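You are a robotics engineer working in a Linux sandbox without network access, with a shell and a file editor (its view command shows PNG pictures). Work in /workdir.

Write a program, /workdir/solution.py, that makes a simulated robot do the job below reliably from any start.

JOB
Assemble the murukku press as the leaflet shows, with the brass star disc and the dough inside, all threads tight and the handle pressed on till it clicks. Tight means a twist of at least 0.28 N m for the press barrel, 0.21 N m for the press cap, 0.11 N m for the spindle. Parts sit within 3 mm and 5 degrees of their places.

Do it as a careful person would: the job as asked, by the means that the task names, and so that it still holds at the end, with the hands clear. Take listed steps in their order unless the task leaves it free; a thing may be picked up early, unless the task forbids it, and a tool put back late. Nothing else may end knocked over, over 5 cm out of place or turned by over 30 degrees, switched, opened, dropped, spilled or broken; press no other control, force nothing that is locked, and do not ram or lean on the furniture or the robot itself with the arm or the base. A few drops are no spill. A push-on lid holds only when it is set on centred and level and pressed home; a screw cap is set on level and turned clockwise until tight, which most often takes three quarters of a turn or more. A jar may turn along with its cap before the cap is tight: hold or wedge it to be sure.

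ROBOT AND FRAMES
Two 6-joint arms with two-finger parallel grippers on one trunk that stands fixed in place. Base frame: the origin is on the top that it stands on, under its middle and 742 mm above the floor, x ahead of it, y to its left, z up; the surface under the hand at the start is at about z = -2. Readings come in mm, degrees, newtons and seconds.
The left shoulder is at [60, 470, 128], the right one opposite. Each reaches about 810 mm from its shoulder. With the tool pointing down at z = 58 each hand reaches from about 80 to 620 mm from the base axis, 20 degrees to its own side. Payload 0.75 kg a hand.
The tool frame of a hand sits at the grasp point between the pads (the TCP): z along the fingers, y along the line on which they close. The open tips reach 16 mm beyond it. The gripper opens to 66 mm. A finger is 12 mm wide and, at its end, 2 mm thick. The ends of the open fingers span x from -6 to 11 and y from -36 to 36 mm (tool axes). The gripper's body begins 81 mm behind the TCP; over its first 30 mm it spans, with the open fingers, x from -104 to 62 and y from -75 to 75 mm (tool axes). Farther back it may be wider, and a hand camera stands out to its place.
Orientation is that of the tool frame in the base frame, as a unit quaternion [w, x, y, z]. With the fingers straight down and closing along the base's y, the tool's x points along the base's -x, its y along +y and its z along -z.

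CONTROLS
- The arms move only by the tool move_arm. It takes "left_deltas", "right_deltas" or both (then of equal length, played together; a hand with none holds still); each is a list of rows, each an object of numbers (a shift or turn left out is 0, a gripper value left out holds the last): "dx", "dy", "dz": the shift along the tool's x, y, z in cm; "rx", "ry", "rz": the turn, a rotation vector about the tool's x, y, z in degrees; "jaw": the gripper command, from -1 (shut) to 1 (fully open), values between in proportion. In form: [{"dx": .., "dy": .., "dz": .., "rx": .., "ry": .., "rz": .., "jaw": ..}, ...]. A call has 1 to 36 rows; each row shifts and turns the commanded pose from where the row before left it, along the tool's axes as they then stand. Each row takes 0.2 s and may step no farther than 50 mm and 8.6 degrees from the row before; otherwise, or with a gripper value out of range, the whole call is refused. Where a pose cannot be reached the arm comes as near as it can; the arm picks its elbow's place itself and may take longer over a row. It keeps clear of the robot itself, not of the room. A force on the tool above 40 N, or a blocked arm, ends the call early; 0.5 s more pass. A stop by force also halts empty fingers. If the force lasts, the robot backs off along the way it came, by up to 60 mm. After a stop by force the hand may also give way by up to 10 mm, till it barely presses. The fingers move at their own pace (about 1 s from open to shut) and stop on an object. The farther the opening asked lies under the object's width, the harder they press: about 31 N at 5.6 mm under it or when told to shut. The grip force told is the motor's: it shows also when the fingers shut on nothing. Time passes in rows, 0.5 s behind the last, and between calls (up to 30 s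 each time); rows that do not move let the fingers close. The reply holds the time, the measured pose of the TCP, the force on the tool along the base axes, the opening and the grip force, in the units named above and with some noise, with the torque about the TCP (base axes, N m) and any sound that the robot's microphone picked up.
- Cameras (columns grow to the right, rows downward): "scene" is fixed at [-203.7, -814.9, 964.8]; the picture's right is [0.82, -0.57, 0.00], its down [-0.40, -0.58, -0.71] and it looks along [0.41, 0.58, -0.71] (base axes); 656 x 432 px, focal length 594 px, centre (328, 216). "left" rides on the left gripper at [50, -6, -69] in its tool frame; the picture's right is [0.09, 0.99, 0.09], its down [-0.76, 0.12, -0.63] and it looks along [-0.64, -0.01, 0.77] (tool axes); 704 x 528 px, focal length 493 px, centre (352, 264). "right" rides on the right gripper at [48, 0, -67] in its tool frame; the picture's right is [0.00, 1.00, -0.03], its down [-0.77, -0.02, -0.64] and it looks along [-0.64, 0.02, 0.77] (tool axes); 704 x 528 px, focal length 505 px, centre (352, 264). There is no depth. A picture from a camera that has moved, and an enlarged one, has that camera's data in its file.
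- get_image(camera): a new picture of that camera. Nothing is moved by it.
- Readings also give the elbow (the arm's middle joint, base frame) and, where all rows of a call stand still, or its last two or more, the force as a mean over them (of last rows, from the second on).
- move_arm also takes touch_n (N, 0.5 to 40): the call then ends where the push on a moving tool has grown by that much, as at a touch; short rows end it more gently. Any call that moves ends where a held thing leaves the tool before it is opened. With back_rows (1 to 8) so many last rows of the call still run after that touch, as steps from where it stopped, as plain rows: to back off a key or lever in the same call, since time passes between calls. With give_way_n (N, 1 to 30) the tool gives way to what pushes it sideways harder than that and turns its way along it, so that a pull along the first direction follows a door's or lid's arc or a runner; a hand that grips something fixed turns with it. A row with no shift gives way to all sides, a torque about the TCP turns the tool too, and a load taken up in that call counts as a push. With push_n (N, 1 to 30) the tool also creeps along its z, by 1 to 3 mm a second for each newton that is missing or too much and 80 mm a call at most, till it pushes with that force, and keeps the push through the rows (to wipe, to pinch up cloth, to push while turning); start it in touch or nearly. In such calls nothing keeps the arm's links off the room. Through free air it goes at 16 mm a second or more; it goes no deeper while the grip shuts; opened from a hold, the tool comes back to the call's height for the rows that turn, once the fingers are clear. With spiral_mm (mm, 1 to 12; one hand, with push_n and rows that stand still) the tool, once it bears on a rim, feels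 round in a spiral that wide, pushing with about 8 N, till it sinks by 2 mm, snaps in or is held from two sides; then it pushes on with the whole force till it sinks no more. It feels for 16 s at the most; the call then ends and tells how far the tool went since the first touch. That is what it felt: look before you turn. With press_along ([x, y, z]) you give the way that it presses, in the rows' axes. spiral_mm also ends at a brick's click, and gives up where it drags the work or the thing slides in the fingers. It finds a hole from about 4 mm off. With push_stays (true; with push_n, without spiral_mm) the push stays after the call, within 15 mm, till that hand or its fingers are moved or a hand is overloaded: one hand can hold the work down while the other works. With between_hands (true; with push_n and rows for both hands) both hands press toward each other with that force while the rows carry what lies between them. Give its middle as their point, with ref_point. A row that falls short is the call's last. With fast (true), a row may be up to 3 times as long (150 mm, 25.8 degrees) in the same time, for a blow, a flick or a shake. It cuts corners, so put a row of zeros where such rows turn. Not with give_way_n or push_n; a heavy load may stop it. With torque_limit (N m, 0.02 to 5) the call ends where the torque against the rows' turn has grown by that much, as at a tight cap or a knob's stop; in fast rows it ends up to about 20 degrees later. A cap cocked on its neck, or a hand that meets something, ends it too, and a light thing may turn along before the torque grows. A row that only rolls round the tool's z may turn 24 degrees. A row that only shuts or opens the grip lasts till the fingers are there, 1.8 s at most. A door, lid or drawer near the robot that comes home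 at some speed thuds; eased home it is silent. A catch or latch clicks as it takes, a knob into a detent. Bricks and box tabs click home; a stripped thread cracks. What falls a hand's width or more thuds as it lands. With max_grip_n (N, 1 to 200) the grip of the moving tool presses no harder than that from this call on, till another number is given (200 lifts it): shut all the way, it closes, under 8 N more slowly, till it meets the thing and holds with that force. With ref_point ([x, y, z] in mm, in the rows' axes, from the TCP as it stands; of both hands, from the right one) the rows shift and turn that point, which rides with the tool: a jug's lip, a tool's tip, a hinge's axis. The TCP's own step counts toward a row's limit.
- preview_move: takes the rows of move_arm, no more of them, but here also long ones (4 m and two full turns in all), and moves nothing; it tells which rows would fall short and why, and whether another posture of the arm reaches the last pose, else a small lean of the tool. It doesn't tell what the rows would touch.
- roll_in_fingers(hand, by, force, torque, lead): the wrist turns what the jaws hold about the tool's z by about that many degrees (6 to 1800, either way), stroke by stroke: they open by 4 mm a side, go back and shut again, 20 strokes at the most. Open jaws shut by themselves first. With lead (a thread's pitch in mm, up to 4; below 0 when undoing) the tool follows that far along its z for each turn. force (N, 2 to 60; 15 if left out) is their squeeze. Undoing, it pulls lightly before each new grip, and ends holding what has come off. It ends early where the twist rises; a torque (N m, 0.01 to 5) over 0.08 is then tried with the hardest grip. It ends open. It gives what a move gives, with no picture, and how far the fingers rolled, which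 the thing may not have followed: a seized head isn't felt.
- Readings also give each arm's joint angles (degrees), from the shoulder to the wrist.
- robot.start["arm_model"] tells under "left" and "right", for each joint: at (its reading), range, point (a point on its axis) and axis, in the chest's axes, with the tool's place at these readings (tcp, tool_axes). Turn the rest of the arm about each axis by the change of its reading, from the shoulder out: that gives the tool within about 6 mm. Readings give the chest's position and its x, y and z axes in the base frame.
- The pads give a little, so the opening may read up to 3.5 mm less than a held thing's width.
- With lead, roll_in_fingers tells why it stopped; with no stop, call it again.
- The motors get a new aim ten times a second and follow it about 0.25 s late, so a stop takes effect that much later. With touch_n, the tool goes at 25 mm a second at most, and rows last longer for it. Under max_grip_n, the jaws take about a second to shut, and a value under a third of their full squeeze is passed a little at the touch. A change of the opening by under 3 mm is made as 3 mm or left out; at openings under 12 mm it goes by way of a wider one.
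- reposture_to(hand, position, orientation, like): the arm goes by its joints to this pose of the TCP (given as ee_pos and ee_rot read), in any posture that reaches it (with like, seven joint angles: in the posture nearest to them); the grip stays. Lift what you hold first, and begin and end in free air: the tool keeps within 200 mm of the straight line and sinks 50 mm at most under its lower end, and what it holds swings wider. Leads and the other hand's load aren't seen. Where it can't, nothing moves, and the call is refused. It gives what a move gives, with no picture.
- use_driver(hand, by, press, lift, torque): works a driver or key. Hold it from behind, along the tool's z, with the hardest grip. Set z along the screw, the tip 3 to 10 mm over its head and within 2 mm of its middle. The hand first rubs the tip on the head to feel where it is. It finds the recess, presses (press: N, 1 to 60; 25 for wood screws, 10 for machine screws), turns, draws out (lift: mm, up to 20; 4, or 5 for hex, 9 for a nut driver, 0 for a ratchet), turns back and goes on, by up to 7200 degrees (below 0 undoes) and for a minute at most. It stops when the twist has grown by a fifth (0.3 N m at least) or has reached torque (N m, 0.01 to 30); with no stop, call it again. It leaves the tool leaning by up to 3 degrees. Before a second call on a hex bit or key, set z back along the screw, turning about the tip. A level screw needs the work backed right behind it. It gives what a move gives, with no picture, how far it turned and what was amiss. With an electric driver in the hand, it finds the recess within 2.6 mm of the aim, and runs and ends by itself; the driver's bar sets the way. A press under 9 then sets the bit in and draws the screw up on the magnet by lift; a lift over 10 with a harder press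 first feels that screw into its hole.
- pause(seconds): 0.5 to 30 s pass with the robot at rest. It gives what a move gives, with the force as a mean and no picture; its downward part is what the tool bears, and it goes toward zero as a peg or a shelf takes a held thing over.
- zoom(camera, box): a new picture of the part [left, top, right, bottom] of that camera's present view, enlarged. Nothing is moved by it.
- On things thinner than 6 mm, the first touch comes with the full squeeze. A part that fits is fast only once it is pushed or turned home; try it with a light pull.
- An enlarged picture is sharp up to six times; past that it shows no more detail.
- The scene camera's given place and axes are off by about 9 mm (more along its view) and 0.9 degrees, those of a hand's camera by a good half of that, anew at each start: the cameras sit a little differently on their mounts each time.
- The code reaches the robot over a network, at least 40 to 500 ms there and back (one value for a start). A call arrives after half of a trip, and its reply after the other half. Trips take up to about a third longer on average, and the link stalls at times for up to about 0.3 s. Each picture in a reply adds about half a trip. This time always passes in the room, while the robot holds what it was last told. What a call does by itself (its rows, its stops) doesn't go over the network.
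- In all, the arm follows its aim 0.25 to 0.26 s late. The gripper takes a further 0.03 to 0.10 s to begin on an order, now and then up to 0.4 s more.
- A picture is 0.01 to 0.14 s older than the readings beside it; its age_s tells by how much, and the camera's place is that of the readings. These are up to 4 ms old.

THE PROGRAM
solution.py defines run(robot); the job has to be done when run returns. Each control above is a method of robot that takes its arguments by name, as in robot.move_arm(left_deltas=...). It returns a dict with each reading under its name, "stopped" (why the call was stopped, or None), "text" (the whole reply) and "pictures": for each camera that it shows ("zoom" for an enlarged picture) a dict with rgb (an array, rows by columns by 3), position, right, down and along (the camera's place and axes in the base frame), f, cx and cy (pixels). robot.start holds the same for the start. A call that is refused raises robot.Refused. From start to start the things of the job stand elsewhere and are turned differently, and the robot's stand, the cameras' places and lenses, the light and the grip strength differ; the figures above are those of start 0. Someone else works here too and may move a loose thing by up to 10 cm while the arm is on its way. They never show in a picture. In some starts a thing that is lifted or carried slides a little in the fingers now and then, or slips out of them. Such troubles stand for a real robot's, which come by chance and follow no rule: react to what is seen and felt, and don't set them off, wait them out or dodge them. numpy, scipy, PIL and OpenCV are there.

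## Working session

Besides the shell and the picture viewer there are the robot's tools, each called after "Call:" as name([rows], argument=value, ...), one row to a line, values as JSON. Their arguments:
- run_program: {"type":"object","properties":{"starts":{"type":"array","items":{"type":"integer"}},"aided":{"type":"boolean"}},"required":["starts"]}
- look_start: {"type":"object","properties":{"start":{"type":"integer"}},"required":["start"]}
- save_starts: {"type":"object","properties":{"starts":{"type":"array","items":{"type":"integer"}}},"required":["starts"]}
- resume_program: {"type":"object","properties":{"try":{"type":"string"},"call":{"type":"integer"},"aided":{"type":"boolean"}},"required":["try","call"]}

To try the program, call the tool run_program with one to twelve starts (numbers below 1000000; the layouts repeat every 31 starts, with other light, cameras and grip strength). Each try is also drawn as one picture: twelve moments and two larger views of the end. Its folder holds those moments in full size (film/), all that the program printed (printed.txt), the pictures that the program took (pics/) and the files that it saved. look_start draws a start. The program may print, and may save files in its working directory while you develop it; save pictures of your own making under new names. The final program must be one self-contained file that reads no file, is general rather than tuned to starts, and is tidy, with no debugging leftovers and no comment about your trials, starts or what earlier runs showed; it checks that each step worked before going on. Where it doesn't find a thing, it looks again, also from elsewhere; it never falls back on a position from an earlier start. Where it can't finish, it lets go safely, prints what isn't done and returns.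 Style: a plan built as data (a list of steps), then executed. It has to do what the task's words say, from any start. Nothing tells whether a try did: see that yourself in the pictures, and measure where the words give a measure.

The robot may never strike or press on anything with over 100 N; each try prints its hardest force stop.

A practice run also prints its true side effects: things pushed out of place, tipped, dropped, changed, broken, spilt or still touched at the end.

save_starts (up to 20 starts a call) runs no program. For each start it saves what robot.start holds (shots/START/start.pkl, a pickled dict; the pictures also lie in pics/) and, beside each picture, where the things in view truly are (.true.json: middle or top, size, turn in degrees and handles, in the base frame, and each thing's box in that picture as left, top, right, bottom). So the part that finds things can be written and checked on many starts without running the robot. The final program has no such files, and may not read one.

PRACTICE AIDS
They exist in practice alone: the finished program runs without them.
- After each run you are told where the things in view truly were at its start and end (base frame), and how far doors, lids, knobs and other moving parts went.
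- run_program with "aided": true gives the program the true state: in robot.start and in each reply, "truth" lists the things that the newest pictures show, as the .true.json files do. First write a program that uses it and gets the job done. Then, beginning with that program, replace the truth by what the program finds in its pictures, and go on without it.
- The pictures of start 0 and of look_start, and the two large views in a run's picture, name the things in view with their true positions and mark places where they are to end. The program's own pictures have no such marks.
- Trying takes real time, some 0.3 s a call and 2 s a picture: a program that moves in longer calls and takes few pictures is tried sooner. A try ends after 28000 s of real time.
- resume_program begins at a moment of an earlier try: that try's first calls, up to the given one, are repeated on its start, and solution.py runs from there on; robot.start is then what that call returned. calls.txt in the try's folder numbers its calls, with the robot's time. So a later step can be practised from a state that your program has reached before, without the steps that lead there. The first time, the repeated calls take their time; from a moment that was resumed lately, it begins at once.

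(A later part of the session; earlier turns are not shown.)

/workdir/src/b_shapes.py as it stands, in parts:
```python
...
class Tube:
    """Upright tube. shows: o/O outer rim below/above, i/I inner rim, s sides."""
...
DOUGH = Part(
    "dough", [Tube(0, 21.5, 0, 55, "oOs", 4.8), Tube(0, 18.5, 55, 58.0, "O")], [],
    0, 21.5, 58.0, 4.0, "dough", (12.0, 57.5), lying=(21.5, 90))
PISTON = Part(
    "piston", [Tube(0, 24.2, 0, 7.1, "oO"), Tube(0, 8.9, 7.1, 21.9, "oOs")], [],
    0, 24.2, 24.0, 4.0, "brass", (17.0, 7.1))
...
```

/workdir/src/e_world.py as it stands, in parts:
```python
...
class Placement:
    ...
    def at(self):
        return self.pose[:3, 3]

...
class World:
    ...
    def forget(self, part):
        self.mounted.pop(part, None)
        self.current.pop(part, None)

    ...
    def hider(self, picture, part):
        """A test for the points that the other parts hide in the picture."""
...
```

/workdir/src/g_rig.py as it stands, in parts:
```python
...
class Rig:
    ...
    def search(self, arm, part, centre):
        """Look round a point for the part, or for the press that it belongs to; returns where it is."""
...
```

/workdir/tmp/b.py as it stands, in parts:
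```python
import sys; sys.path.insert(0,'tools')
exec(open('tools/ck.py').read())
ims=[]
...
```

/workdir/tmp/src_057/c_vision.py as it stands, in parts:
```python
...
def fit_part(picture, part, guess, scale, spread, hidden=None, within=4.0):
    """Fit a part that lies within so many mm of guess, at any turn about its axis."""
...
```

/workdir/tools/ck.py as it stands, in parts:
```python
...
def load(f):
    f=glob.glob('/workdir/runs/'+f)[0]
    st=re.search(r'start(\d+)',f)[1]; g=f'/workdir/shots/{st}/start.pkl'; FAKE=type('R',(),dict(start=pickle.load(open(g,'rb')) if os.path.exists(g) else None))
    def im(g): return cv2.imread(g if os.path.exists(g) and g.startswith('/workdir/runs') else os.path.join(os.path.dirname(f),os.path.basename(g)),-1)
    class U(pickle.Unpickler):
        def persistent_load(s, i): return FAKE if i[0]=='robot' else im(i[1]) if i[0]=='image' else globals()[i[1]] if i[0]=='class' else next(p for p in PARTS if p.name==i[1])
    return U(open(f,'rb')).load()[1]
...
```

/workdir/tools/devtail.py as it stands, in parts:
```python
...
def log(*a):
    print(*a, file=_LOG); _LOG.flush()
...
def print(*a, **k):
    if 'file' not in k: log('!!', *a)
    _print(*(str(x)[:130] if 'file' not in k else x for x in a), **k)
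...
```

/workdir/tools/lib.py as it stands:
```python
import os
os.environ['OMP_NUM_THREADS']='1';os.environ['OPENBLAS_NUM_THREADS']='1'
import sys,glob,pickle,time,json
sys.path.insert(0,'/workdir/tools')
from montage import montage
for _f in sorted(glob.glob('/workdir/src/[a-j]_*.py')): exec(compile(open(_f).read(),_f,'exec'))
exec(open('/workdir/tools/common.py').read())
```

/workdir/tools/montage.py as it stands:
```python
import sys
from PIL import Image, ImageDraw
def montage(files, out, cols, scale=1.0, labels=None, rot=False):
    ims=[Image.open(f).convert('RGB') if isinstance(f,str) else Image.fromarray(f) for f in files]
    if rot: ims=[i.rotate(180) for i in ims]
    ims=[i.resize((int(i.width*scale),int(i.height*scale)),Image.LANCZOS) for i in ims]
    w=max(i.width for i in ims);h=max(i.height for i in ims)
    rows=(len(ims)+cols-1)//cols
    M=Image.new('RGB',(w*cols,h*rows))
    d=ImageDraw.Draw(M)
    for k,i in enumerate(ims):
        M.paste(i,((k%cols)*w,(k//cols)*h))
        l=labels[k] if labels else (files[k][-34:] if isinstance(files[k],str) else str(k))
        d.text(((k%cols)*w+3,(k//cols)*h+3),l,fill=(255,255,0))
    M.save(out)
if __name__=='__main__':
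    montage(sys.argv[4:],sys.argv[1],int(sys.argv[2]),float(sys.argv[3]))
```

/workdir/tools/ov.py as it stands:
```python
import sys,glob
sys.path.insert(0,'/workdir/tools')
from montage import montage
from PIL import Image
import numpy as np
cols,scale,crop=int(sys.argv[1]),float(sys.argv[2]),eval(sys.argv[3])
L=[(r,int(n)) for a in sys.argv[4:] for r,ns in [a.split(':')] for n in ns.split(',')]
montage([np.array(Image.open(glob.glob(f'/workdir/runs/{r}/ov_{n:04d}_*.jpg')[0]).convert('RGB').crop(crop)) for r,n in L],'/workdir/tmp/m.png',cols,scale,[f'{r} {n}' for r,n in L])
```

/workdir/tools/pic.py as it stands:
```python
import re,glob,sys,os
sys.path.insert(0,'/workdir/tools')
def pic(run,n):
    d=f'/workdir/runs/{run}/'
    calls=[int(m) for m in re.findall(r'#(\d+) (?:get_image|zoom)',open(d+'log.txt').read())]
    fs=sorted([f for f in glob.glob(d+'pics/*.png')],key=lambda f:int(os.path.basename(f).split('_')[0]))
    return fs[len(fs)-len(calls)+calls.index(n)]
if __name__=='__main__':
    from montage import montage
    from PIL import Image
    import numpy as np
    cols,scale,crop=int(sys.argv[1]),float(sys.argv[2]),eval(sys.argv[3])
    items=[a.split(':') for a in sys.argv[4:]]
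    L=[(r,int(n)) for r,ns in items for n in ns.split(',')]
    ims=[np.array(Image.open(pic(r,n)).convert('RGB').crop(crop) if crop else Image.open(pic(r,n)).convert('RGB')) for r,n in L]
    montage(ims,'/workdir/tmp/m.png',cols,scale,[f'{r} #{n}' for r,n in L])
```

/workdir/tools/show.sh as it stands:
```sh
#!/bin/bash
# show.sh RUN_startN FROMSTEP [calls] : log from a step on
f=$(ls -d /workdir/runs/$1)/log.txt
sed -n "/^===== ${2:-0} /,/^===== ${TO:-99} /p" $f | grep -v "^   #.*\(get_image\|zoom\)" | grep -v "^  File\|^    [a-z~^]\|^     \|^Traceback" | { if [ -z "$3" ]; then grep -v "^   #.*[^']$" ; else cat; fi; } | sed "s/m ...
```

Call:
run_program(starts=[53,42,71,72,73,74,75,76], aided=true)

```text
start 53: the program ran to its end; ended at 2169 s after 646 calls; force stops 0; side effects: press spindle was dropped, not set down; picture: runs/058_start53/film.png
truly, at the start (base frame, mm): press tripod middle [382.0, -92.0, 40.0], turned -153.0 degrees; star disc middle [186.0, 140.0, 12.0], turned 111.0 degrees; dough roll middle [278.0, 287.0, 34.0], turned -40.0 degrees; piston middle [291.0, -304.0, 16.0], turned -90.0 degrees; press barrel middle [309.0, 194.0, 48.0], turned 116.0 degrees; press cap middle [454.0, -249.0, 18.0], turned -21.0 degrees; spindle middle [471.0, -390.0, 56.0], turned 17.0 degrees; wooden handle middle [339.0, -394.0, 13.0], turned -161.0 degrees; disc tray middle [242.0, 215.0, 5.0], turned -74.0 degrees; spindle tray middle [381.0, -330.0, 17.0], turned -75.0 degrees; noodle disc middle [157.0, 245.0, 12.0], turned -74.0 degrees; murukku press leaflet middle [566.0, 29.0, 132.0], turned -77.0 degrees
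truly, at the end (base frame, mm): press tripod middle [157.0, -95.0, 40.0], turned -122.0 degrees; dough roll middle [143.0, -87.0, 103.0], turned -162.0 degrees; piston middle [142.0, -85.0, 147.0], turned -40.0 degrees; press barrel middle [141.0, -85.0, 118.0], turned 34.0 degrees; press cap middle [141.0, -85.0, 170.0], turned -16.0 degrees; spindle middle [462.0, -391.0, 14.0], turned 91.0 degrees; wooden handle middle [339.0, -394.0, 13.0], turned -161.0 degrees; spindle tray middle [381.0, -330.0, 17.0], turned -75.0 degrees; disc tray middle [242.0, 215.0, 5.0], turned -74.0 degrees; noodle disc middle [157.0, 245.0, 12.0], turned -74.0 degrees; napkin middle [429.0, -626.0, 22.0], its own corners [[425.0, -608.0, 0.0], [442.0, -726.0, 8.0], [482.0, -732.0, 0.0], [475.0, -495.0, 0.0]], 30% lying open; murukku press leaflet middle [566.0, 29.0, 132.0], turned -77.0 degrees
set the barrel into the ring: sabotage
put the dough into the barrel: sabotage
set the spindle into the cap: sabotage
set the spindle into the cap: the spindle is not to be seen
set the spindle into the cap: the spindle is not to be seen
set the spindle into the cap: the spindle is not to be seen
set the spindle into the cap: the spindle is not to be seen
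set the spindle into the cap: the spindle is not to be seen
set the spindle into the cap: the spindle is not to be seen
set the spindle into the cap: the spindle is not to be seen
Not done: set the spindle into the cap

start 42: the program ran to its end; ended at 1376 s after 691 calls; force stops 0; side effects: none; picture: runs/058_start42/film.png
truly, at the start (base frame, mm): press tripod middle [350.0, -57.0, 35.0], turned 19.0 degrees; star disc middle [300.0, 204.0, 6.0], turned -98.0 degrees; dough roll middle [421.0, 277.0, 28.0], turned -72.0 degrees; piston middle [271.0, -246.0, 11.0], turned 24.0 degrees; press barrel middle [431.0, 201.0, 43.0], turned -139.0 degrees; press cap middle [404.0, -296.0, 12.0], turned -122.0 degrees; spindle middle [402.0, -374.0, 51.0], turned 129.0 degrees; wooden handle middle [274.0, -373.0, 7.0], turned -24.0 degrees; disc tray middle [376.0, 244.0, -1.0], turned -101.0 degrees; noodle disc middle [319.0, 305.0, 6.0], turned -101.0 degrees; murukku press leaflet middle [620.0, 16.0, 126.0], turned -98.0 degrees; spindle tray middle [323.0, -319.0, 12.0], turned -102.0 degrees
truly, at the end (base frame, mm): press tripod middle [140.0, -74.0, 35.0], turned 21.0 degrees; dough roll middle [145.0, -93.0, 99.0], turned -121.0 degrees; piston middle [147.0, -93.0, 143.0], turned 60.0 degrees; press barrel middle [147.0, -92.0, 114.0], turned 7.0 degrees; press cap middle [147.0, -92.0, 167.0], turned -175.0 degrees; spindle middle [147.0, -92.0, 209.0], turned 47.0 degrees; wooden handle middle [147.0, -92.0, 258.0], turned 79.0 degrees; noodle disc middle [319.0, 305.0, 6.0], turned -101.0 degrees; spindle tray middle [323.0, -319.0, 12.0], turned -102.0 degrees; disc tray middle [376.0, 244.0, -1.0], turned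 -101.0 degrees; napkin middle [239.0, -606.0, 16.0], its own corners [[243.0, -587.0, -6.0], [214.0, -703.0, 2.0], [247.0, -724.0, -6.0], [333.0, -502.0, -6.0]], 30% lying open
set the barrel into the ring: sabotage
put the dough into the barrel: sabotage
set the spindle into the cap: sabotage
ok 691 calls; real 1577 s

start 71: the program ran to its end; ended at 1265 s after 718 calls; force stops 0; side effects: none; picture: runs/058_start71/film.png
truly, at the start (base frame, mm): press tripod middle [281.0, -25.0, 29.0], turned -16.0 degrees; star disc middle [197.0, 200.0, 5.0], turned -103.0 degrees; dough roll middle [305.0, 332.0, 24.0], turned -70.0 degrees; piston middle [250.0, -293.0, 7.0], turned -179.0 degrees; press barrel middle [340.0, 217.0, 36.0], turned -135.0 degrees; press cap middle [407.0, -269.0, 9.0], turned -142.0 degrees; spindle middle [453.0, -348.0, 43.0], turned -84.0 degrees; wooden handle middle [303.0, -391.0, 4.0], turned 176.0 degrees; disc tray middle [262.0, 255.0, -2.0], turned -83.0 degrees; murukku press leaflet middle [574.0, 34.0, 124.0], turned -82.0 degrees; spindle tray middle [350.0, -318.0, 8.0], turned -75.0 degrees; noodle disc middle [183.0, 297.0, 5.0], turned -83.0 degrees
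truly, at the end (base frame, mm): press tripod middle [168.0, -68.0, 29.0], turned -26.0 degrees; dough roll middle [159.0, -84.0, 85.0], turned -106.0 degrees; press barrel middle [160.0, -84.0, 99.0], turned -66.0 degrees; press cap middle [160.0, -84.0, 146.0], turned -12.0 degrees; spindle middle [160.0, -84.0, 183.0], turned -61.0 degrees; wooden handle middle [160.0, -84.0, 227.0], turned -104.0 degrees; spindle tray middle [350.0, -318.0, 8.0], turned -75.0 degrees; noodle disc middle [183.0, 297.0, 5.0], turned -83.0 degrees; disc tray middle [262.0, 255.0, -2.0], turned -83.0 degrees; napkin middle [361.0, -593.0, 15.0], its own corners [[360.0, -575.0, -8.0], [362.0, -694.0, 0.0], [401.0, -705.0, -8.0], [423.0, -469.0, -8.0]], 30% lying open; murukku press leaflet middle [574.0, 34.0, 124.0], turned -82.0 degrees
set the barrel into the ring: sabotage
set the barrel into the ring: the barrel does not sit right
put the dough into the barrel: sabotage
set the spindle into the cap: sabotage
ok 718 calls; real 1490 s

start 72: the program ran to its end; ended at 353 s after 144 calls; force stops 0; side effects: none; picture: runs/058_start72/film.png
truly, at the start (base frame, mm): press tripod middle [306.0, 5.0, 35.0], turned 115.0 degrees; star disc middle [252.0, 248.0, 12.0], turned -79.0 degrees; dough roll middle [382.0, 349.0, 31.0], turned 20.0 degrees; piston middle [217.0, -220.0, 14.0], turned -57.0 degrees; press barrel middle [389.0, 207.0, 43.0], turned -29.0 degrees; press cap middle [386.0, -245.0, 15.0], turned 38.0 degrees; spindle middle [374.0, -330.0, 49.0], turned -63.0 degrees; wooden handle middle [260.0, -333.0, 11.0], turned 180.0 degrees; disc tray middle [331.0, 290.0, 5.0], turned -98.0 degrees; spindle tray middle [298.0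, -281.0, 15.0], turned -99.0 degrees; noodle disc middle [266.0, 353.0, 12.0], turned -98.0 degrees; murukku press leaflet middle [573.0, 61.0, 131.0], turned -94.0 degrees
truly, at the end (base frame, mm): press tripod middle [147.0, -88.0, 35.0], turned 138.0 degrees; star disc middle [159.0, -75.0, 63.0], turned -107.0 degrees; dough roll middle [382.0, 349.0, 31.0], turned 20.0 degrees; piston middle [217.0, -220.0, 14.0], turned -57.0 degrees; press barrel middle [384.0, 115.0, 26.0], turned 31.0 degrees; press cap middle [386.0, -245.0, 15.0], turned 38.0 degrees; spindle middle [374.0, -330.0, 49.0], turned -63.0 degrees; wooden handle middle [260.0, -333.0, 11.0], turned 180.0 degrees; noodle disc middle [266.0, 353.0, 12.0], turned -98.0 degrees; spindle tray middle [298.0, -281.0, 15.0], turned -99.0 degrees; disc tray middle [331.0, 290.0, 5.0], turned -98.0 degrees; napkin middle [252.0, -527.0, 22.0], its own corners [[254.0, -509.0, -1.0], [234.0, -626.0, 7.0], [269.0, -645.0, -1.0], [337.0, -417.0, -1.0]], 30% lying open; murukku press leaflet middle [573.0, 61.0, 131.0], turned -94.0 degrees
set the barrel into the ring: sabotage
set the barrel into the ring: the barrel is out of the left hand's reach
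set the barrel into the ring: the barrel is out of the left hand's reach
set the barrel into the ring: the barrel is out of the left hand's reach
set the barrel into the ring: the barrel is out of the left hand's reach
set the barrel into the ring: the barrel is out of the left hand's reach
set the barrel into the ring: the barrel is out of the left hand's reach
set the barrel into the ring: the barrel is out of the left hand's reach
Not done: set the barrel into the ring

start 73: the program ran to its end; ended at 1525 s after 844 calls; force stops 0; side effects: none; picture: runs/058_start73/film.png
truly, at the start (base frame, mm): press tripod middle [350.0, -57.0, 35.0], turned 19.0 degrees; star disc middle [300.0, 204.0, 6.0], turned -98.0 degrees; dough roll middle [421.0, 277.0, 28.0], turned -72.0 degrees; piston middle [271.0, -246.0, 11.0], turned 24.0 degrees; press barrel middle [431.0, 201.0, 43.0], turned -139.0 degrees; press cap middle [404.0, -296.0, 12.0], turned -122.0 degrees; spindle middle [402.0, -374.0, 51.0], turned 129.0 degrees; wooden handle middle [274.0, -373.0, 7.0], turned -24.0 degrees; disc tray middle [376.0, 244.0, -1.0], turned -101.0 degrees; noodle disc middle [319.0, 305.0, 6.0], turned -101.0 degrees; spindle tray middle [323.0, -319.0, 12.0], turned -102.0 degrees; murukku press leaflet middle [620.0, 16.0, 126.0], turned -98.0 degrees
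truly, at the end (base frame, mm): press tripod middle [140.0, -67.0, 35.0], turned 14.0 degrees; dough roll middle [142.0, -87.0, 99.0], turned -38.0 degrees; piston middle [145.0, -87.0, 143.0], turned 55.0 degrees; press barrel middle [144.0, -86.0, 114.0], turned 76.0 degrees; press cap middle [144.0, -86.0, 167.0], turned 69.0 degrees; spindle middle [144.0, -86.0, 209.0], turned -84.0 degrees; wooden handle middle [144.0, -86.0, 258.0], turned 77.0 degrees; noodle disc middle [319.0, 305.0, 6.0], turned -101.0 degrees; spindle tray middle [323.0, -319.0, 12.0], turned -102.0 degrees; disc tray middle [376.0, 244.0, -1.0], turned -101.0 degrees; napkin middle [239.0, -606.0, 16.0], its own corners [[243.0, -587.0, -6.0], [214.0, -703.0, 2.0], [247.0, -724.0, -6.0], [333.0, -502.0, -6.0]], 30% lying open
set the barrel into the ring: sabotage
set the barrel into the ring: the barrel does not sit right
put the dough into the barrel: sabotage
set the spindle into the cap: sabotage
ok 844 calls; real 1760 s

start 74: the program ran to its end; ended at 803 s after 272 calls; force stops 0; side effects: none; picture: runs/058_start74/film.png
truly, at the start (base frame, mm): press tripod middle [406.0, 44.0, 36.0], turned -127.0 degrees; star disc middle [313.0, 280.0, 9.0], turned 77.0 degrees; dough roll middle [421.0, 394.0, 30.0], turned 55.0 degrees; piston middle [232.0, -154.0, 12.0], turned -141.0 degrees; press barrel middle [451.0, 279.0, 45.0], turned -77.0 degrees; press cap middle [389.0, -188.0, 14.0], turned 20.0 degrees; spindle middle [317.0, -328.0, 52.0], turned 53.0 degrees; wooden handle middle [225.0, -264.0, 9.0], turned 170.0 degrees; spindle tray middle [284.0, -228.0, 13.0], turned -114.0 degrees; murukku press leaflet middle [618.0, 8.0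, 128.0], turned -96.0 degrees; noodle disc middle [305.0, 376.0, 9.0], turned -87.0 degrees; disc tray middle [376.0, 329.0, 1.0], turned -87.0 degrees
truly, at the end (base frame, mm): press tripod middle [137.0, -97.0, 36.0], turned 177.0 degrees; star disc middle [136.0, -78.0, 68.0], turned 35.0 degrees; dough roll middle [421.0, 394.0, 30.0], turned 55.0 degrees; piston middle [232.0, -154.0, 12.0], turned -141.0 degrees; press barrel middle [330.0, -51.0, 25.0], turned 164.0 degrees; press cap middle [389.0, -188.0, 14.0], turned 20.0 degrees; spindle middle [317.0, -328.0, 52.0], turned 53.0 degrees; wooden handle middle [225.0, -264.0, 9.0], turned 170.0 degrees; noodle disc middle [305.0, 376.0, 9.0], turned -87.0 degrees; spindle tray middle [284.0, -228.0, 13.0], turned -114.0 degrees; disc tray middle [376.0, 329.0, 1.0], turned -87.0 degrees; napkin middle [256.0, -523.0, 18.0], its own corners [[260.0, -505.0, -5.0], [233.0, -621.0, 3.0], [268.0, -642.0, -5.0], [347.0, -417.0, -5.0]], 30% lying open
set the barrel into the ring: sabotage
set the barrel into the ring: the left hand cannot reach [262. 145. 115.]
set the barrel into the ring: the barrel does not sit right
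set the barrel into the ring: the barrel does not sit right
set the barrel into the ring: the barrel is out of the right hand's reach
set the barrel into the ring: the barrel is out of the right hand's reach
set the barrel into the ring: the barrel is out of the right hand's reach
set the barrel into the ring: the barrel is out of the right hand's reach
Not done: set the barrel into the ring

start 75: the program ran to its end; ended at 515 s after 221 calls; force stops 0; side effects: none; picture: runs/058_start75/film.png
truly, at the start (base frame, mm): press tripod middle [275.0, -9.0, 33.0], turned 41.0 degrees; star disc middle [166.0, 196.0, 9.0], turned -47.0 degrees; dough roll middle [239.0, 350.0, 28.0], turned -180.0 degrees; piston middle [270.0, -245.0, 11.0], turned 151.0 degrees; press barrel middle [292.0, 246.0, 41.0], turned 127.0 degrees; press cap middle [384.0, -233.0, 12.0], turned 89.0 degrees; spindle middle [425.0, -329.0, 47.0], turned 2.0 degrees; wooden handle middle [311.0, -331.0, 8.0], turned -143.0 degrees; murukku press leaflet middle [518.0, 121.0, 127.0], turned -80.0 degrees; disc tray middle [213.0, 270.0, 1.0], turned -72.0 degrees; spindle tray middle [345.0, -283.0, 12.0], turned -83.0 degrees; noodle disc middle [130.0, 299.0, 9.0], turned -72.0 degrees
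truly, at the end (base frame, mm): press tripod middle [157.0, -58.0, 33.0], turned 17.0 degrees; star disc middle [163.0, -74.0, 62.0], turned -65.0 degrees; dough roll middle [239.0, 350.0, 28.0], turned -180.0 degrees; piston middle [270.0, -245.0, 11.0], turned 151.0 degrees; press barrel middle [308.0, -100.0, 23.0], turned 75.0 degrees; press cap middle [384.0, -233.0, 12.0], turned 89.0 degrees; spindle middle [425.0, -329.0, 47.0], turned 2.0 degrees; wooden handle middle [311.0, -331.0, 8.0], turned -143.0 degrees; spindle tray middle [345.0, -283.0, 12.0], turned -83.0 degrees; disc tray middle [213.0, 270.0, 1.0], turned -72.0 degrees; noodle disc middle [130.0, 299.0, 9.0], turned -72.0 degrees; napkin middle [382.0, -538.0, 18.0], its own corners [[379.0, -519.0, -5.0], [393.0, -638.0, 3.0], [432.0, -646.0, -5.0], [432.0, -408.0, -5.0]], 30% lying open; murukku press leaflet middle [518.0, 121.0, 127.0], turned -80.0 degrees
set the barrel into the ring: sabotage
set the barrel into the ring: the barrel does not sit right
set the barrel into the ring: there is no room for the hand round the barrel
set the barrel into the ring: there is no room for the hand round the barrel
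set the barrel into the ring: there is no room for the hand round the barrel
set the barrel into the ring: there is no room for the hand round the barrel
set the barrel into the ring: there is no room for the hand round the barrel
set the barrel into the ring: there is no room for the hand round the barrel
Not done: set the barrel into the ring

start 76: the program ran to its end; ended at 1419 s after 754 calls; force stops 0; side effects: none; picture: runs/058_start76/film.png
truly, at the start (base frame, mm): press tripod middle [292.0, 0.0, 39.0], turned 85.0 degrees; star disc middle [242.0, 236.0, 12.0], turned 115.0 degrees; dough roll middle [343.0, 349.0, 33.0], turned 94.0 degrees; piston middle [229.0, -277.0, 16.0], turned -59.0 degrees; press barrel middle [382.0, 221.0, 47.0], turned 105.0 degrees; press cap middle [368.0, -256.0, 17.0], turned 38.0 degrees; spindle middle [394.0, -378.0, 54.0], turned 140.0 degrees; wooden handle middle [289.0, -363.0, 13.0], turned -35.0 degrees; disc tray middle [312.0, 288.0, 5.0], turned -85.0 degrees; murukku press leaflet middle [589.0, -55.0, 132.0], turned -94.0 degrees; spindle tray middle [318.0, -320.0, 17.0], turned -91.0 degrees
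truly, at the end (base frame, mm): press tripod middle [150.0, -62.0, 39.0], turned 24.0 degrees; dough roll middle [159.0, -81.0, 100.0], turned -44.0 degrees; press barrel middle [158.0, -79.0, 114.0], turned 112.0 degrees; press cap middle [158.0, -79.0, 165.0], turned 122.0 degrees; spindle middle [158.0, -79.0, 204.0], turned -124.0 degrees; wooden handle middle [158.0, -79.0, 252.0], turned 75.0 degrees; spindle tray middle [318.0, -320.0, 17.0], turned -91.0 degrees; disc tray middle [312.0, 288.0, 5.0], turned -85.0 degrees; napkin middle [271.0, -606.0, 22.0], its own corners [[273.0, -588.0, 0.0], [255.0, -706.0, 7.0], [291.0, -724.0, 0.0], [355.0, -495.0, 0.0]], 30% lying open; murukku press leaflet middle [589.0, -55.0, 132.0], turned -94.0 degrees
set the barrel into the ring: sabotage
put the dough into the barrel: sabotage
put the dough into the barrel: the dough has been moved
put the dough into the barrel: the dough has been moved
put the dough into the barrel: the dough has been moved
put the dough into the barrel: the left hand cannot reach [204. 173.  98.]
set the spindle into the cap: sabotage
set the spindle into the cap: the fingers do not get round the spindle
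ok 754 calls; real 1632 s
```

```bash
cd /workdir && cat > tools/sab.py <<'E'
import glob,re,sys
for f in sorted(glob.glob('runs/%s*/log.txt'%sys.argv[1])):
    s=open(f).read(); print(f[5:-8])
    for m in re.finditer(r'SABOTAGE (\w+)(.*?)(=====|\Z)',s,re.S):
        o=[]
        for l in m[2].split('\n'):
            if l.startswith('   #'): n=l.split()[0]
            if l.startswith('!!') and 'sabotage' not in l: o.append('!'+l.split(': ')[-1][4:34])
            g=re.search(r'seen.* %s:(\S+)'%m[1],l)
            if g: o.append(n+':'+g[1])
            if 'MISSED '+m[1] in l: o.append(n+':miss')
            g=re.search(r'LOAD.*lean \[\s*(-?\d+).* q \S+ (\S+).*, (\d+)\)',l)
            if g and not o[-1].startswith('L'): o.append('L%s(q%s,t%s)'%g.groups())
        print('  ',m[1],' '.join(o[:int(sys.argv[2]) if len(sys.argv)>2 else 18]).replace('0.','.'))
E
python tools/sab.py 058
```

```text
058_start42
   barrel #130:miss #133:.98/1.0 L-19(q1.0,t0) #171:.97/1.0
   dough #294:.90/1.0 #297:.89/1.0 L-25(q.99,t0) #325:.83/.6
   spindle #498:miss #501:.85/1.0 #504:.84/1.0 L51(q.93,t1) #524:.85/1.0 L0(q.86,t1) #549:.85/1.0 #551:.87/1.0
058_start53
   barrel #153:.92/1.0 L-19(q1.0,t0) #193:.96/1.0
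   dough #303:miss #306:.93/1.0 L-26(q.97,t0) #348:.83/.7
   spindle #500:miss #503:miss #505:miss #507:miss #509:miss #511:miss #513:miss #515:miss #517:miss !spindle is not to be seen #521:miss #524:miss #526:miss #528:miss #530:miss #532:miss #534:miss #536:miss
058_start71
   barrel #125:.96/.9 #128:.93/1.0 L-43(q.95,t179) #145:.96/1.0 L-19(q.99,t180) #166:.95/.9 !barrel does not sit right #169:.93/.9 #171:.96/.9 #174:.98/.8 L-40(q.95,t91) #195:.88/1.0 L-44(q1.0,t1) #212:.97/1.0 L-19(q1.0,t0) #232:.99/1.0
   dough #335:.90/.8 #338:.86/1.0 L-25(q.94,t0) #365:.88/.6
   spindle #515:.74/1.0 L-45(q.89,t9) #530:.84/.9 #533:.79/1.0 L-45(q.83,t1) #553:.85/1.0 L0(q.96,t1) #578:.89/1.0 #580:.85/1.0
058_start72
   barrel #114:.95/1.0 #117:.86/1.0 !barrel is out of the left hand #121:.87/1.0 !barrel is out of the left hand #125:.90/1.0 !barrel is out of the left hand #129:.86/1.0 !barrel is out of the left hand #133:.89/1.0 !barrel is out of the left hand #137:.84/1.0 !barrel is out of the left hand #141:.83/1.0 !barrel is out of the left hand !the barrel into the ring
058_start73
   barrel #129:miss #132:miss #134:miss #136:miss #138:miss #140:miss #142:.95/.8 #145:.94/1.0 L42(q1.0,t162) #160:1.00/1.0 L-19(q.98,t179) #197:.90/.9 !barrel does not sit right #200:.94/.9 #202:.91/.9 #205:.96/.8 L-40(q.7,t139) #230:1.00/1.0
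   dough #390:.92/.8 #393:.93/1.0 L-44(q.98,t179) #411:.92/1.0 L-25(q.9,t180) #440:.78/.7
   spindle #614:.91/.9 #617:.66/1.0 L-42(q.82,t0) #633:.85/1.0 L0(q.82,t1) #692:.83/1.0 #694:.83/1.0
058_start74
   barrel #128:.87/.9 #131:.91/1.0 !left hand cannot reach [262. 1 L-40(q.89,t174) #155:miss #158:miss #160:miss #162:miss #164:miss #166:miss #168:miss #170:miss #172:miss #174:miss #176:miss #178:miss #180:miss !barrel does not sit right
058_start75
   barrel #112:.97/1.0 #115:.99/1.0 L51(q.99,t179) #134:.97/1.0 L-19(q.99,t180) #169:.93/.9 !barrel does not sit right #172:.98/.9 #174:.96/.9 #177:.96/.8 L-40(q.97,t90) #195:.89/.9 #198:.95/1.0 !e is no room for the hand roun #202:1.00/1.0 !e is no room for the hand roun #206:.98/1.0 !e is no room for the hand roun
058_start76
   barrel #124:.96/1.0 #127:.96/1.0 L-19(q.97,t0) #165:.99/1.0
   dough #274:.87/.9 #277:miss #280:.85/1.0 #283:miss #286:.81/1.0 #289:miss #292:.77/1.0 !dough has been moved #298:miss #301:.77/1.0 !dough has been moved #307:miss #310:.80/1.0 !dough has been moved #316:miss #319:.78/1.0 #322:miss #325:.76/1.0
   spindle #534:miss #537:.84/1.0 !fingers do not get round the s #551:.84/.9 L-44(q.89,t2) #567:.87/1.0 L0(q.9,t2) #596:.85/1.0 #598:.94/1.0
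```

```bash
cd /workdir && python tools/ov.py 3 0.62 None 058_start53:500,503,505 058_start76:277,280,295 058_start73:390,393,617; grep -A3 "SABOTAGE spindle" runs/058_start53/log.txt | cut -c1-150; grep "MOVED spindle" runs/058_start53/log.txt | tail -2;  TO=6 tools/show.sh 058_start76 5 c | sed -n '/SABOTAGE/,$p' | cut -c1-130 | head -40
```

```text
SABOTAGE spindle 0.016378496287989153 [ 474.37 -387.69  143.94]
   #494 t935 move_a {'right_deltas': 2, 'max_grip_n': 200.0} p[475.4, -386.5, 144.9] F[15.1, 1.9, 5.3] M[-0.17, 0.4, 0.03] o65.8 g0.1  
   #495 t936 pause {'seconds': 1} p[475.4, -386.5, 144.9] F[14.4, 2.7, 4.7] M[-0.17, 0.31, 0.04] o65.8 g0.2  
   #496 t938 move_a {'right_deltas': 2, 'max_grip_n': 200.0} p[475.4, -386.5, 144.9] F[14.3, 2.8, 4.8] M[-0.13, 0.36, 0.05] o0.0 g21.4  
SABOTAGE dough .2644365081269005 [297.37 243.44 104.75]
 #268 t487 mv 2, 'max_grip_n': 200.0} p[300.7, 238.1, 107.2] F[-9.7, 4.4, -.7] M[0.17, .12, -.1] o66.1 g0.0 
 #269 t489 pause {'seconds': 1} p[276.8, -336.5, 209.7] F[0.6, -1.8, 1.6] M[-.02, .16, .01] o66.1 g0.0 
 #270 t490 mv 2, 'max_grip_n': 200.0} p[300.9, 237.6, 107.4] F[-2.9, 1.3, 1.4] M[0.24, .3, -.18] o0.0 g25.6 
!! put the dough into the barrel: sabotage
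 #271 t492 mv 2} p[301.1, 238.0, 107.4] F[-4.3, 1.9, -3.5] M[-.06, -.38, .07] o0.0 g26.3 
 #272 t493 mv 2, 'max_grip_n': 200.0} p[301.1, 238.0, 107.4] F[-4.8, 1.4, -3.2] M[-.02, -.35, .1] o56.3 g0.1 
 #273 t497 mv 11} p[223.0, 273.7, 101.8] F[9.2, -7.9, 1.9] M[0.23, .31, .03] o56.3 g0.2 
 seen dough:0.87/0.9 | cost 178.6 s 1.029 table .0 new ['dough'] 13.9s
 #275 t512 mv 2, 'max_grip_n': 200.0} p[223.0, 273.8, 101.8] F[10.2, -7.3, 2.6] M[0.23, .3, -.02] o56.3 g0.1 
 #276 t515 mv 8} p[268.9, 297.5, 77.4] F[-10.8, 6.8, -2.8] M[-.14, -.34, .0] o56.3 g0.1 
 seen | cost 178.6 s 1.029 table .0 new [] 6.2s
 MISSED dough 277
== checkpoint miss 277 real 650 s
 #278 t526 mv 15} p[270.3, 296.0, 168.7] F[-.8, .6, -9.8] M[-.33, -.21, .03] o56.3 g0.1 
 #279 t527 mv 6} p[227.4, 355.4, 169.0] F[8.7, -6.4, 2.7] M[-.26, -.26, .04] o56.3 g0.1 
 seen dough:0.85/1.0 | cost 178.9 s 1.029 table .0 new ['dough'] 9.1s
 #281 t538 mv 2, 'max_grip_n': 200.0} p[227.2, 355.6, 169.0] F[8.5, -7.6, 2.7] M[-.27, -.26, .01] o56.3 g0.0 
 #282 t543 mv 17} p[273.3, 298.1, 75.6] F[-7.9, 7.5, -.5] M[0.09, .29, .05] o56.3 g0.1 
 seen | cost 178.9 s 1.029 table .0 new [] 6.3s
 MISSED dough 283
== checkpoint miss 283 real 686 s
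 #284 t553 mv 15} p[270.3, 296.8, 167.3] F[-.2, 1.8, -9.9] M[-.32, -.3, .01] o56.3 g0.1 
 #285 t555 mv 6} p[204.5, 324.3, 170.0] F[7.2, -8.8, 3.7] M[-.17, -.32, .02] o56.3 g0.1 
 seen dough:0.81/1.0 | cost 180.2 s 1.029 table .0 new ['dough'] 2.3s
 #287 t558 mv 2, 'max_grip_n': 200.0} p[204.5, 324.4, 170.0] F[7.9, -9.7, 3.7] M[-.2, -.33, .07] o56.3 g0.1 
 #288 t563 mv 15} p[265.7, 305.0, 86.5] F[-10.3, 6.7, -1.6] M[0.19, .31, .03] o56.3 g0.1 
 seen | cost 180.2 s 1.029 table .0 new [] 6.6s
 MISSED dough 289
== checkpoint miss 289 real 713 s
 #290 t573 mv 14} p[265.9, 305.6, 170.0] F[1.0, .3, -9.7] M[-.31, -.24, .07] o56.3 g0.0 
 #291 t575 mv 6} p[196.9, 331.7, 168.6] F[10.1, -7.9, 3.9] M[-.22, -.31, .04] o56.3 g0.0 
 seen dough:0.77/1.0 | cost 182.7 s 1.029 table .0 new [] 1.7s
 #293 t583 mv 25} p[318.1, 301.4, 87.9] F[-14.3, .7, -1.0] M[0.1, -.38, .14] o56.3 g0.0 
!! put the dough into the barrel: the dough has been moved
 #295 t584 mv 2} p[318.1, 301.4, 88.0] F[-5.0, 1.4, -.2] M[-.04, .0, .07] o56.3 g0.1 
 #296 t585 mv 2, 'max_grip_n': 200.0} p[318.1, 301.4, 88.0] F[-4.1, 1.1, -1.6] M[-.03, -.01, .0] o56.3 g0.1 
 #297 t590 mv 19} p[280.1, 295.6, 109.4] F[3.8, -2.0, -4.3] M[-.04, .04, .05] o56.3 g0.1 
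 seen | cost 182.7 s 1.029 table .0 new [] 7.1s
 MISSED dough 298Traceback (most recent call last):
  File "/workdir/tools/ov.py", line 8, in <module>
    montage([np.array(Image.open(glob.glob(f'/workdir/runs/{r}/ov_{n:04d}_*.jpg')[0]).convert('RGB').crop(crop)) for r,n in L],'/workdir/tmp/m.png',cols,scale,[f'{r} {n}' for r,n in L])
                                 ~~~~~~~~~~~~~~~~~~~~~~~~~~~~~~~~~~~~~~~~~~~~~~~~^^^
IndexError: list index out of range
```

View /workdir/tmp/m.png

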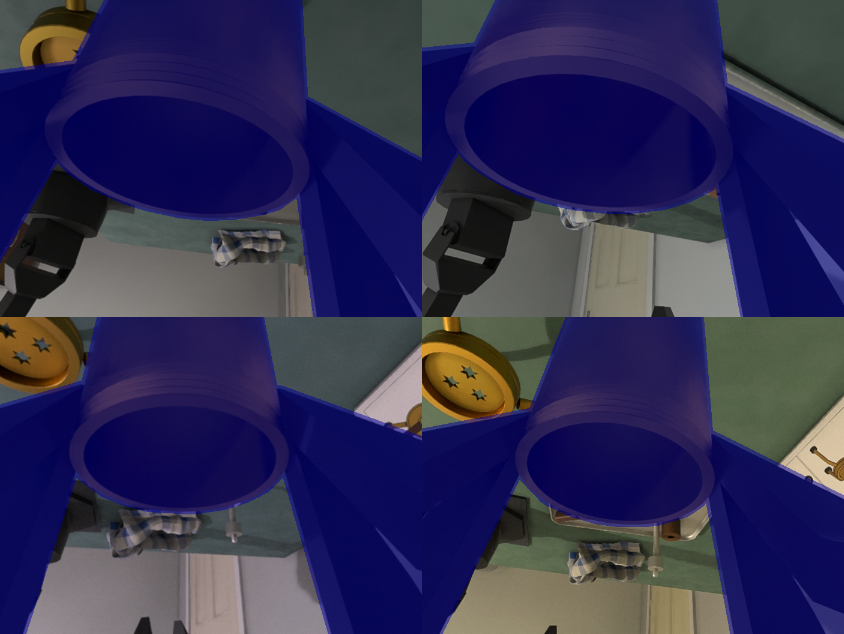

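```bash
cd /workdir && python tools/ov.py 3 0.62 None 058_start53:500,503,505 058_start76:274,277,292 058_start73:390,393,617
```

```text
(no output)
```

View /workdir/tmp/m.png

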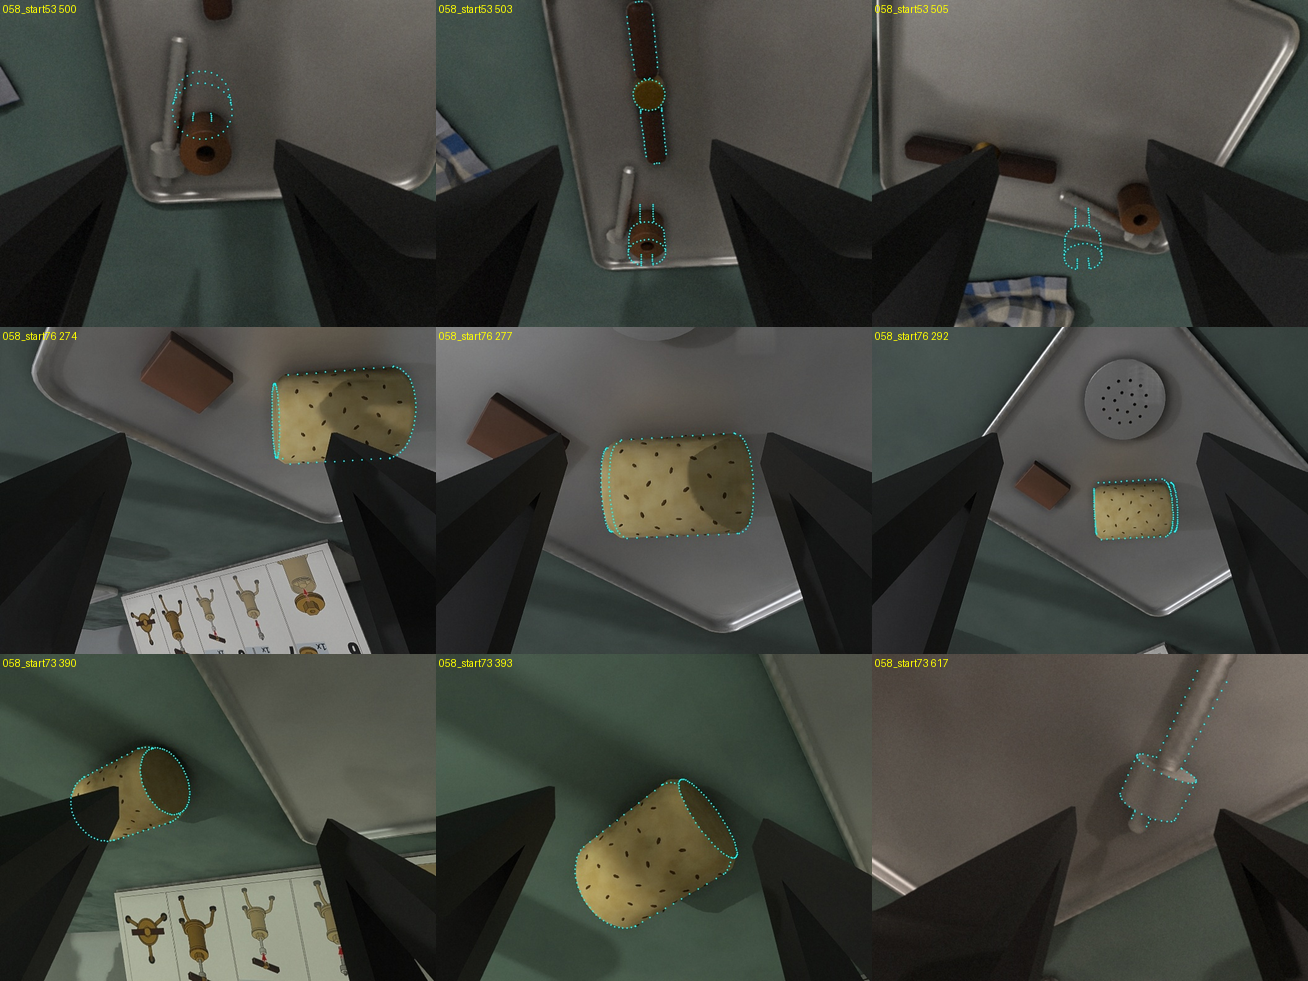

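```bash
cd /workdir && cat > tmp/a.py <<'E'
import sys; sys.path.insert(0,'tools')
exec(open('tools/ck.py').read())
S={'stand':[],'in':[],'lying':[]}
for f in sorted(glob.glob('runs/05[78]*/ck_*_s6.pkl')):
    rig=load(f[5:]); w=rig.world; w.forget(PISTON)
    for pl in w.placements:
        if pl.part is DOUGH:
            for s in pl.sightings:
                k='lying' if pl.toppled else 'in' if pl.at[2]>40 else 'stand'
                S[k].append((s.picture,s.pose,w.scale,w.hider(s.picture,DOUGH) if k=='in' else None))
for f in glob.glob('runs/058_start76/ck_02[78]*miss.pkl'):
    rig=load(f[5:]); S['lying'].append((rig.missed[0],rig.world.current[DOUGH].pose,rig.world.scale,None))
S['stand']=S['stand'][::3]
M={'old':DOUGH.round_solids,'os':[Tube(0,21.5,0,55,"os",4.8),Tube(0,18.5,55,58,"O")],'os2':[Tube(0,21.5,0,53,"os",4.8),Tube(0,18.5,53,58,"O")],
'sym':[Tube(0,21.5,7,51,"s"),Tube(0,18.5,0,58,"oO")],'os3':[Tube(0,21.5,-1.5,53,"os",6.5),Tube(0,18.5,53,58,"O")]}
for n,m in M.items():
    m=replace(DOUGH,round_solids=m); print(n)
    for k,L in S.items():
        F=[fit_part(p,m,T,s,(10,10,10,2,2,10),h,2) for p,T,s,h in L]
        q=np.array([f.quality if f else 0 for f in F]); print('  ',k,len(q),'%.3f'%q.mean(),np.sort(q)[:7],'view',np.sort([f.in_view/max(.5,f.exposed) for f in F if f])[:3],'dz %.2f'%np.mean([(f.pose-l[1])[2,3] for f,l in zip(F,L) if f]))
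E
python tmp/a.py
```

```text
old
   stand 46 0.537 [0.08 0.14 0.14 0.15 0.15 0.15 0.16] view [0.59 0.59 0.6 ] dz 0.55
   in 17 0.847 [0.75 0.77 0.78 0.8  0.8  0.82 0.85] view [0.92 0.97 1.  ] dz -0.11
   lying 15 0.772 [0.57 0.69 0.7  0.73 0.74 0.74 0.75] view [0.83 0.9  1.  ] dz -0.18
os
   stand 46 0.553 [0.1  0.16 0.16 0.17 0.17 0.19 0.2 ] view [0.6  0.6  0.66] dz 0.12
   in 17 0.857 [0.71 0.74 0.75 0.77 0.79 0.8  0.82] view [0.85 0.92 0.97] dz -0.30
   lying 15 0.826 [0.5  0.69 0.72 0.73 0.73 0.77 0.87] view [0.82 0.9  1.  ] dz -0.20
os2
   stand 46 0.548 [0.11 0.15 0.16 0.17 0.18 0.19 0.19] view [0.59 0.61 0.66] dz 0.33
   in 17 0.858 [0.71 0.74 0.75 0.77 0.79 0.79 0.83] view [0.85 0.92 0.96] dz -0.29
   lying 15 0.817 [0.46 0.69 0.69 0.71 0.73 0.78 0.87] view [0.82 0.9  1.  ] dz -0.20
sym
   stand 46 0.570 [0.09 0.17 0.17 0.17 0.19 0.2  0.2 ] view [0.55 0.56 0.62] dz 0.39
   in 17 0.863 [0.73 0.75 0.75 0.77 0.78 0.79 0.83] view [0.85 0.97 1.  ] dz -0.32
   lying 15 0.836 [0.51 0.66 0.71 0.71 0.73 0.75 0.9 ] view [0.82 0.93 1.  ] dz -0.37
os3
   stand 46 0.548 [0.06 0.14 0.16 0.16 0.17 0.17 0.17] view [0.59 0.6  0.66] dz 0.10
   in 17 0.856 [0.7  0.73 0.75 0.76 0.77 0.79 0.83] view [0.85 0.92 0.96] dz -0.27
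   lying 15 0.821 [0.55 0.64 0.66 0.69 0.71 0.73 0.9 ] view [0.82 0.9  1.  ] dz -2.98
```

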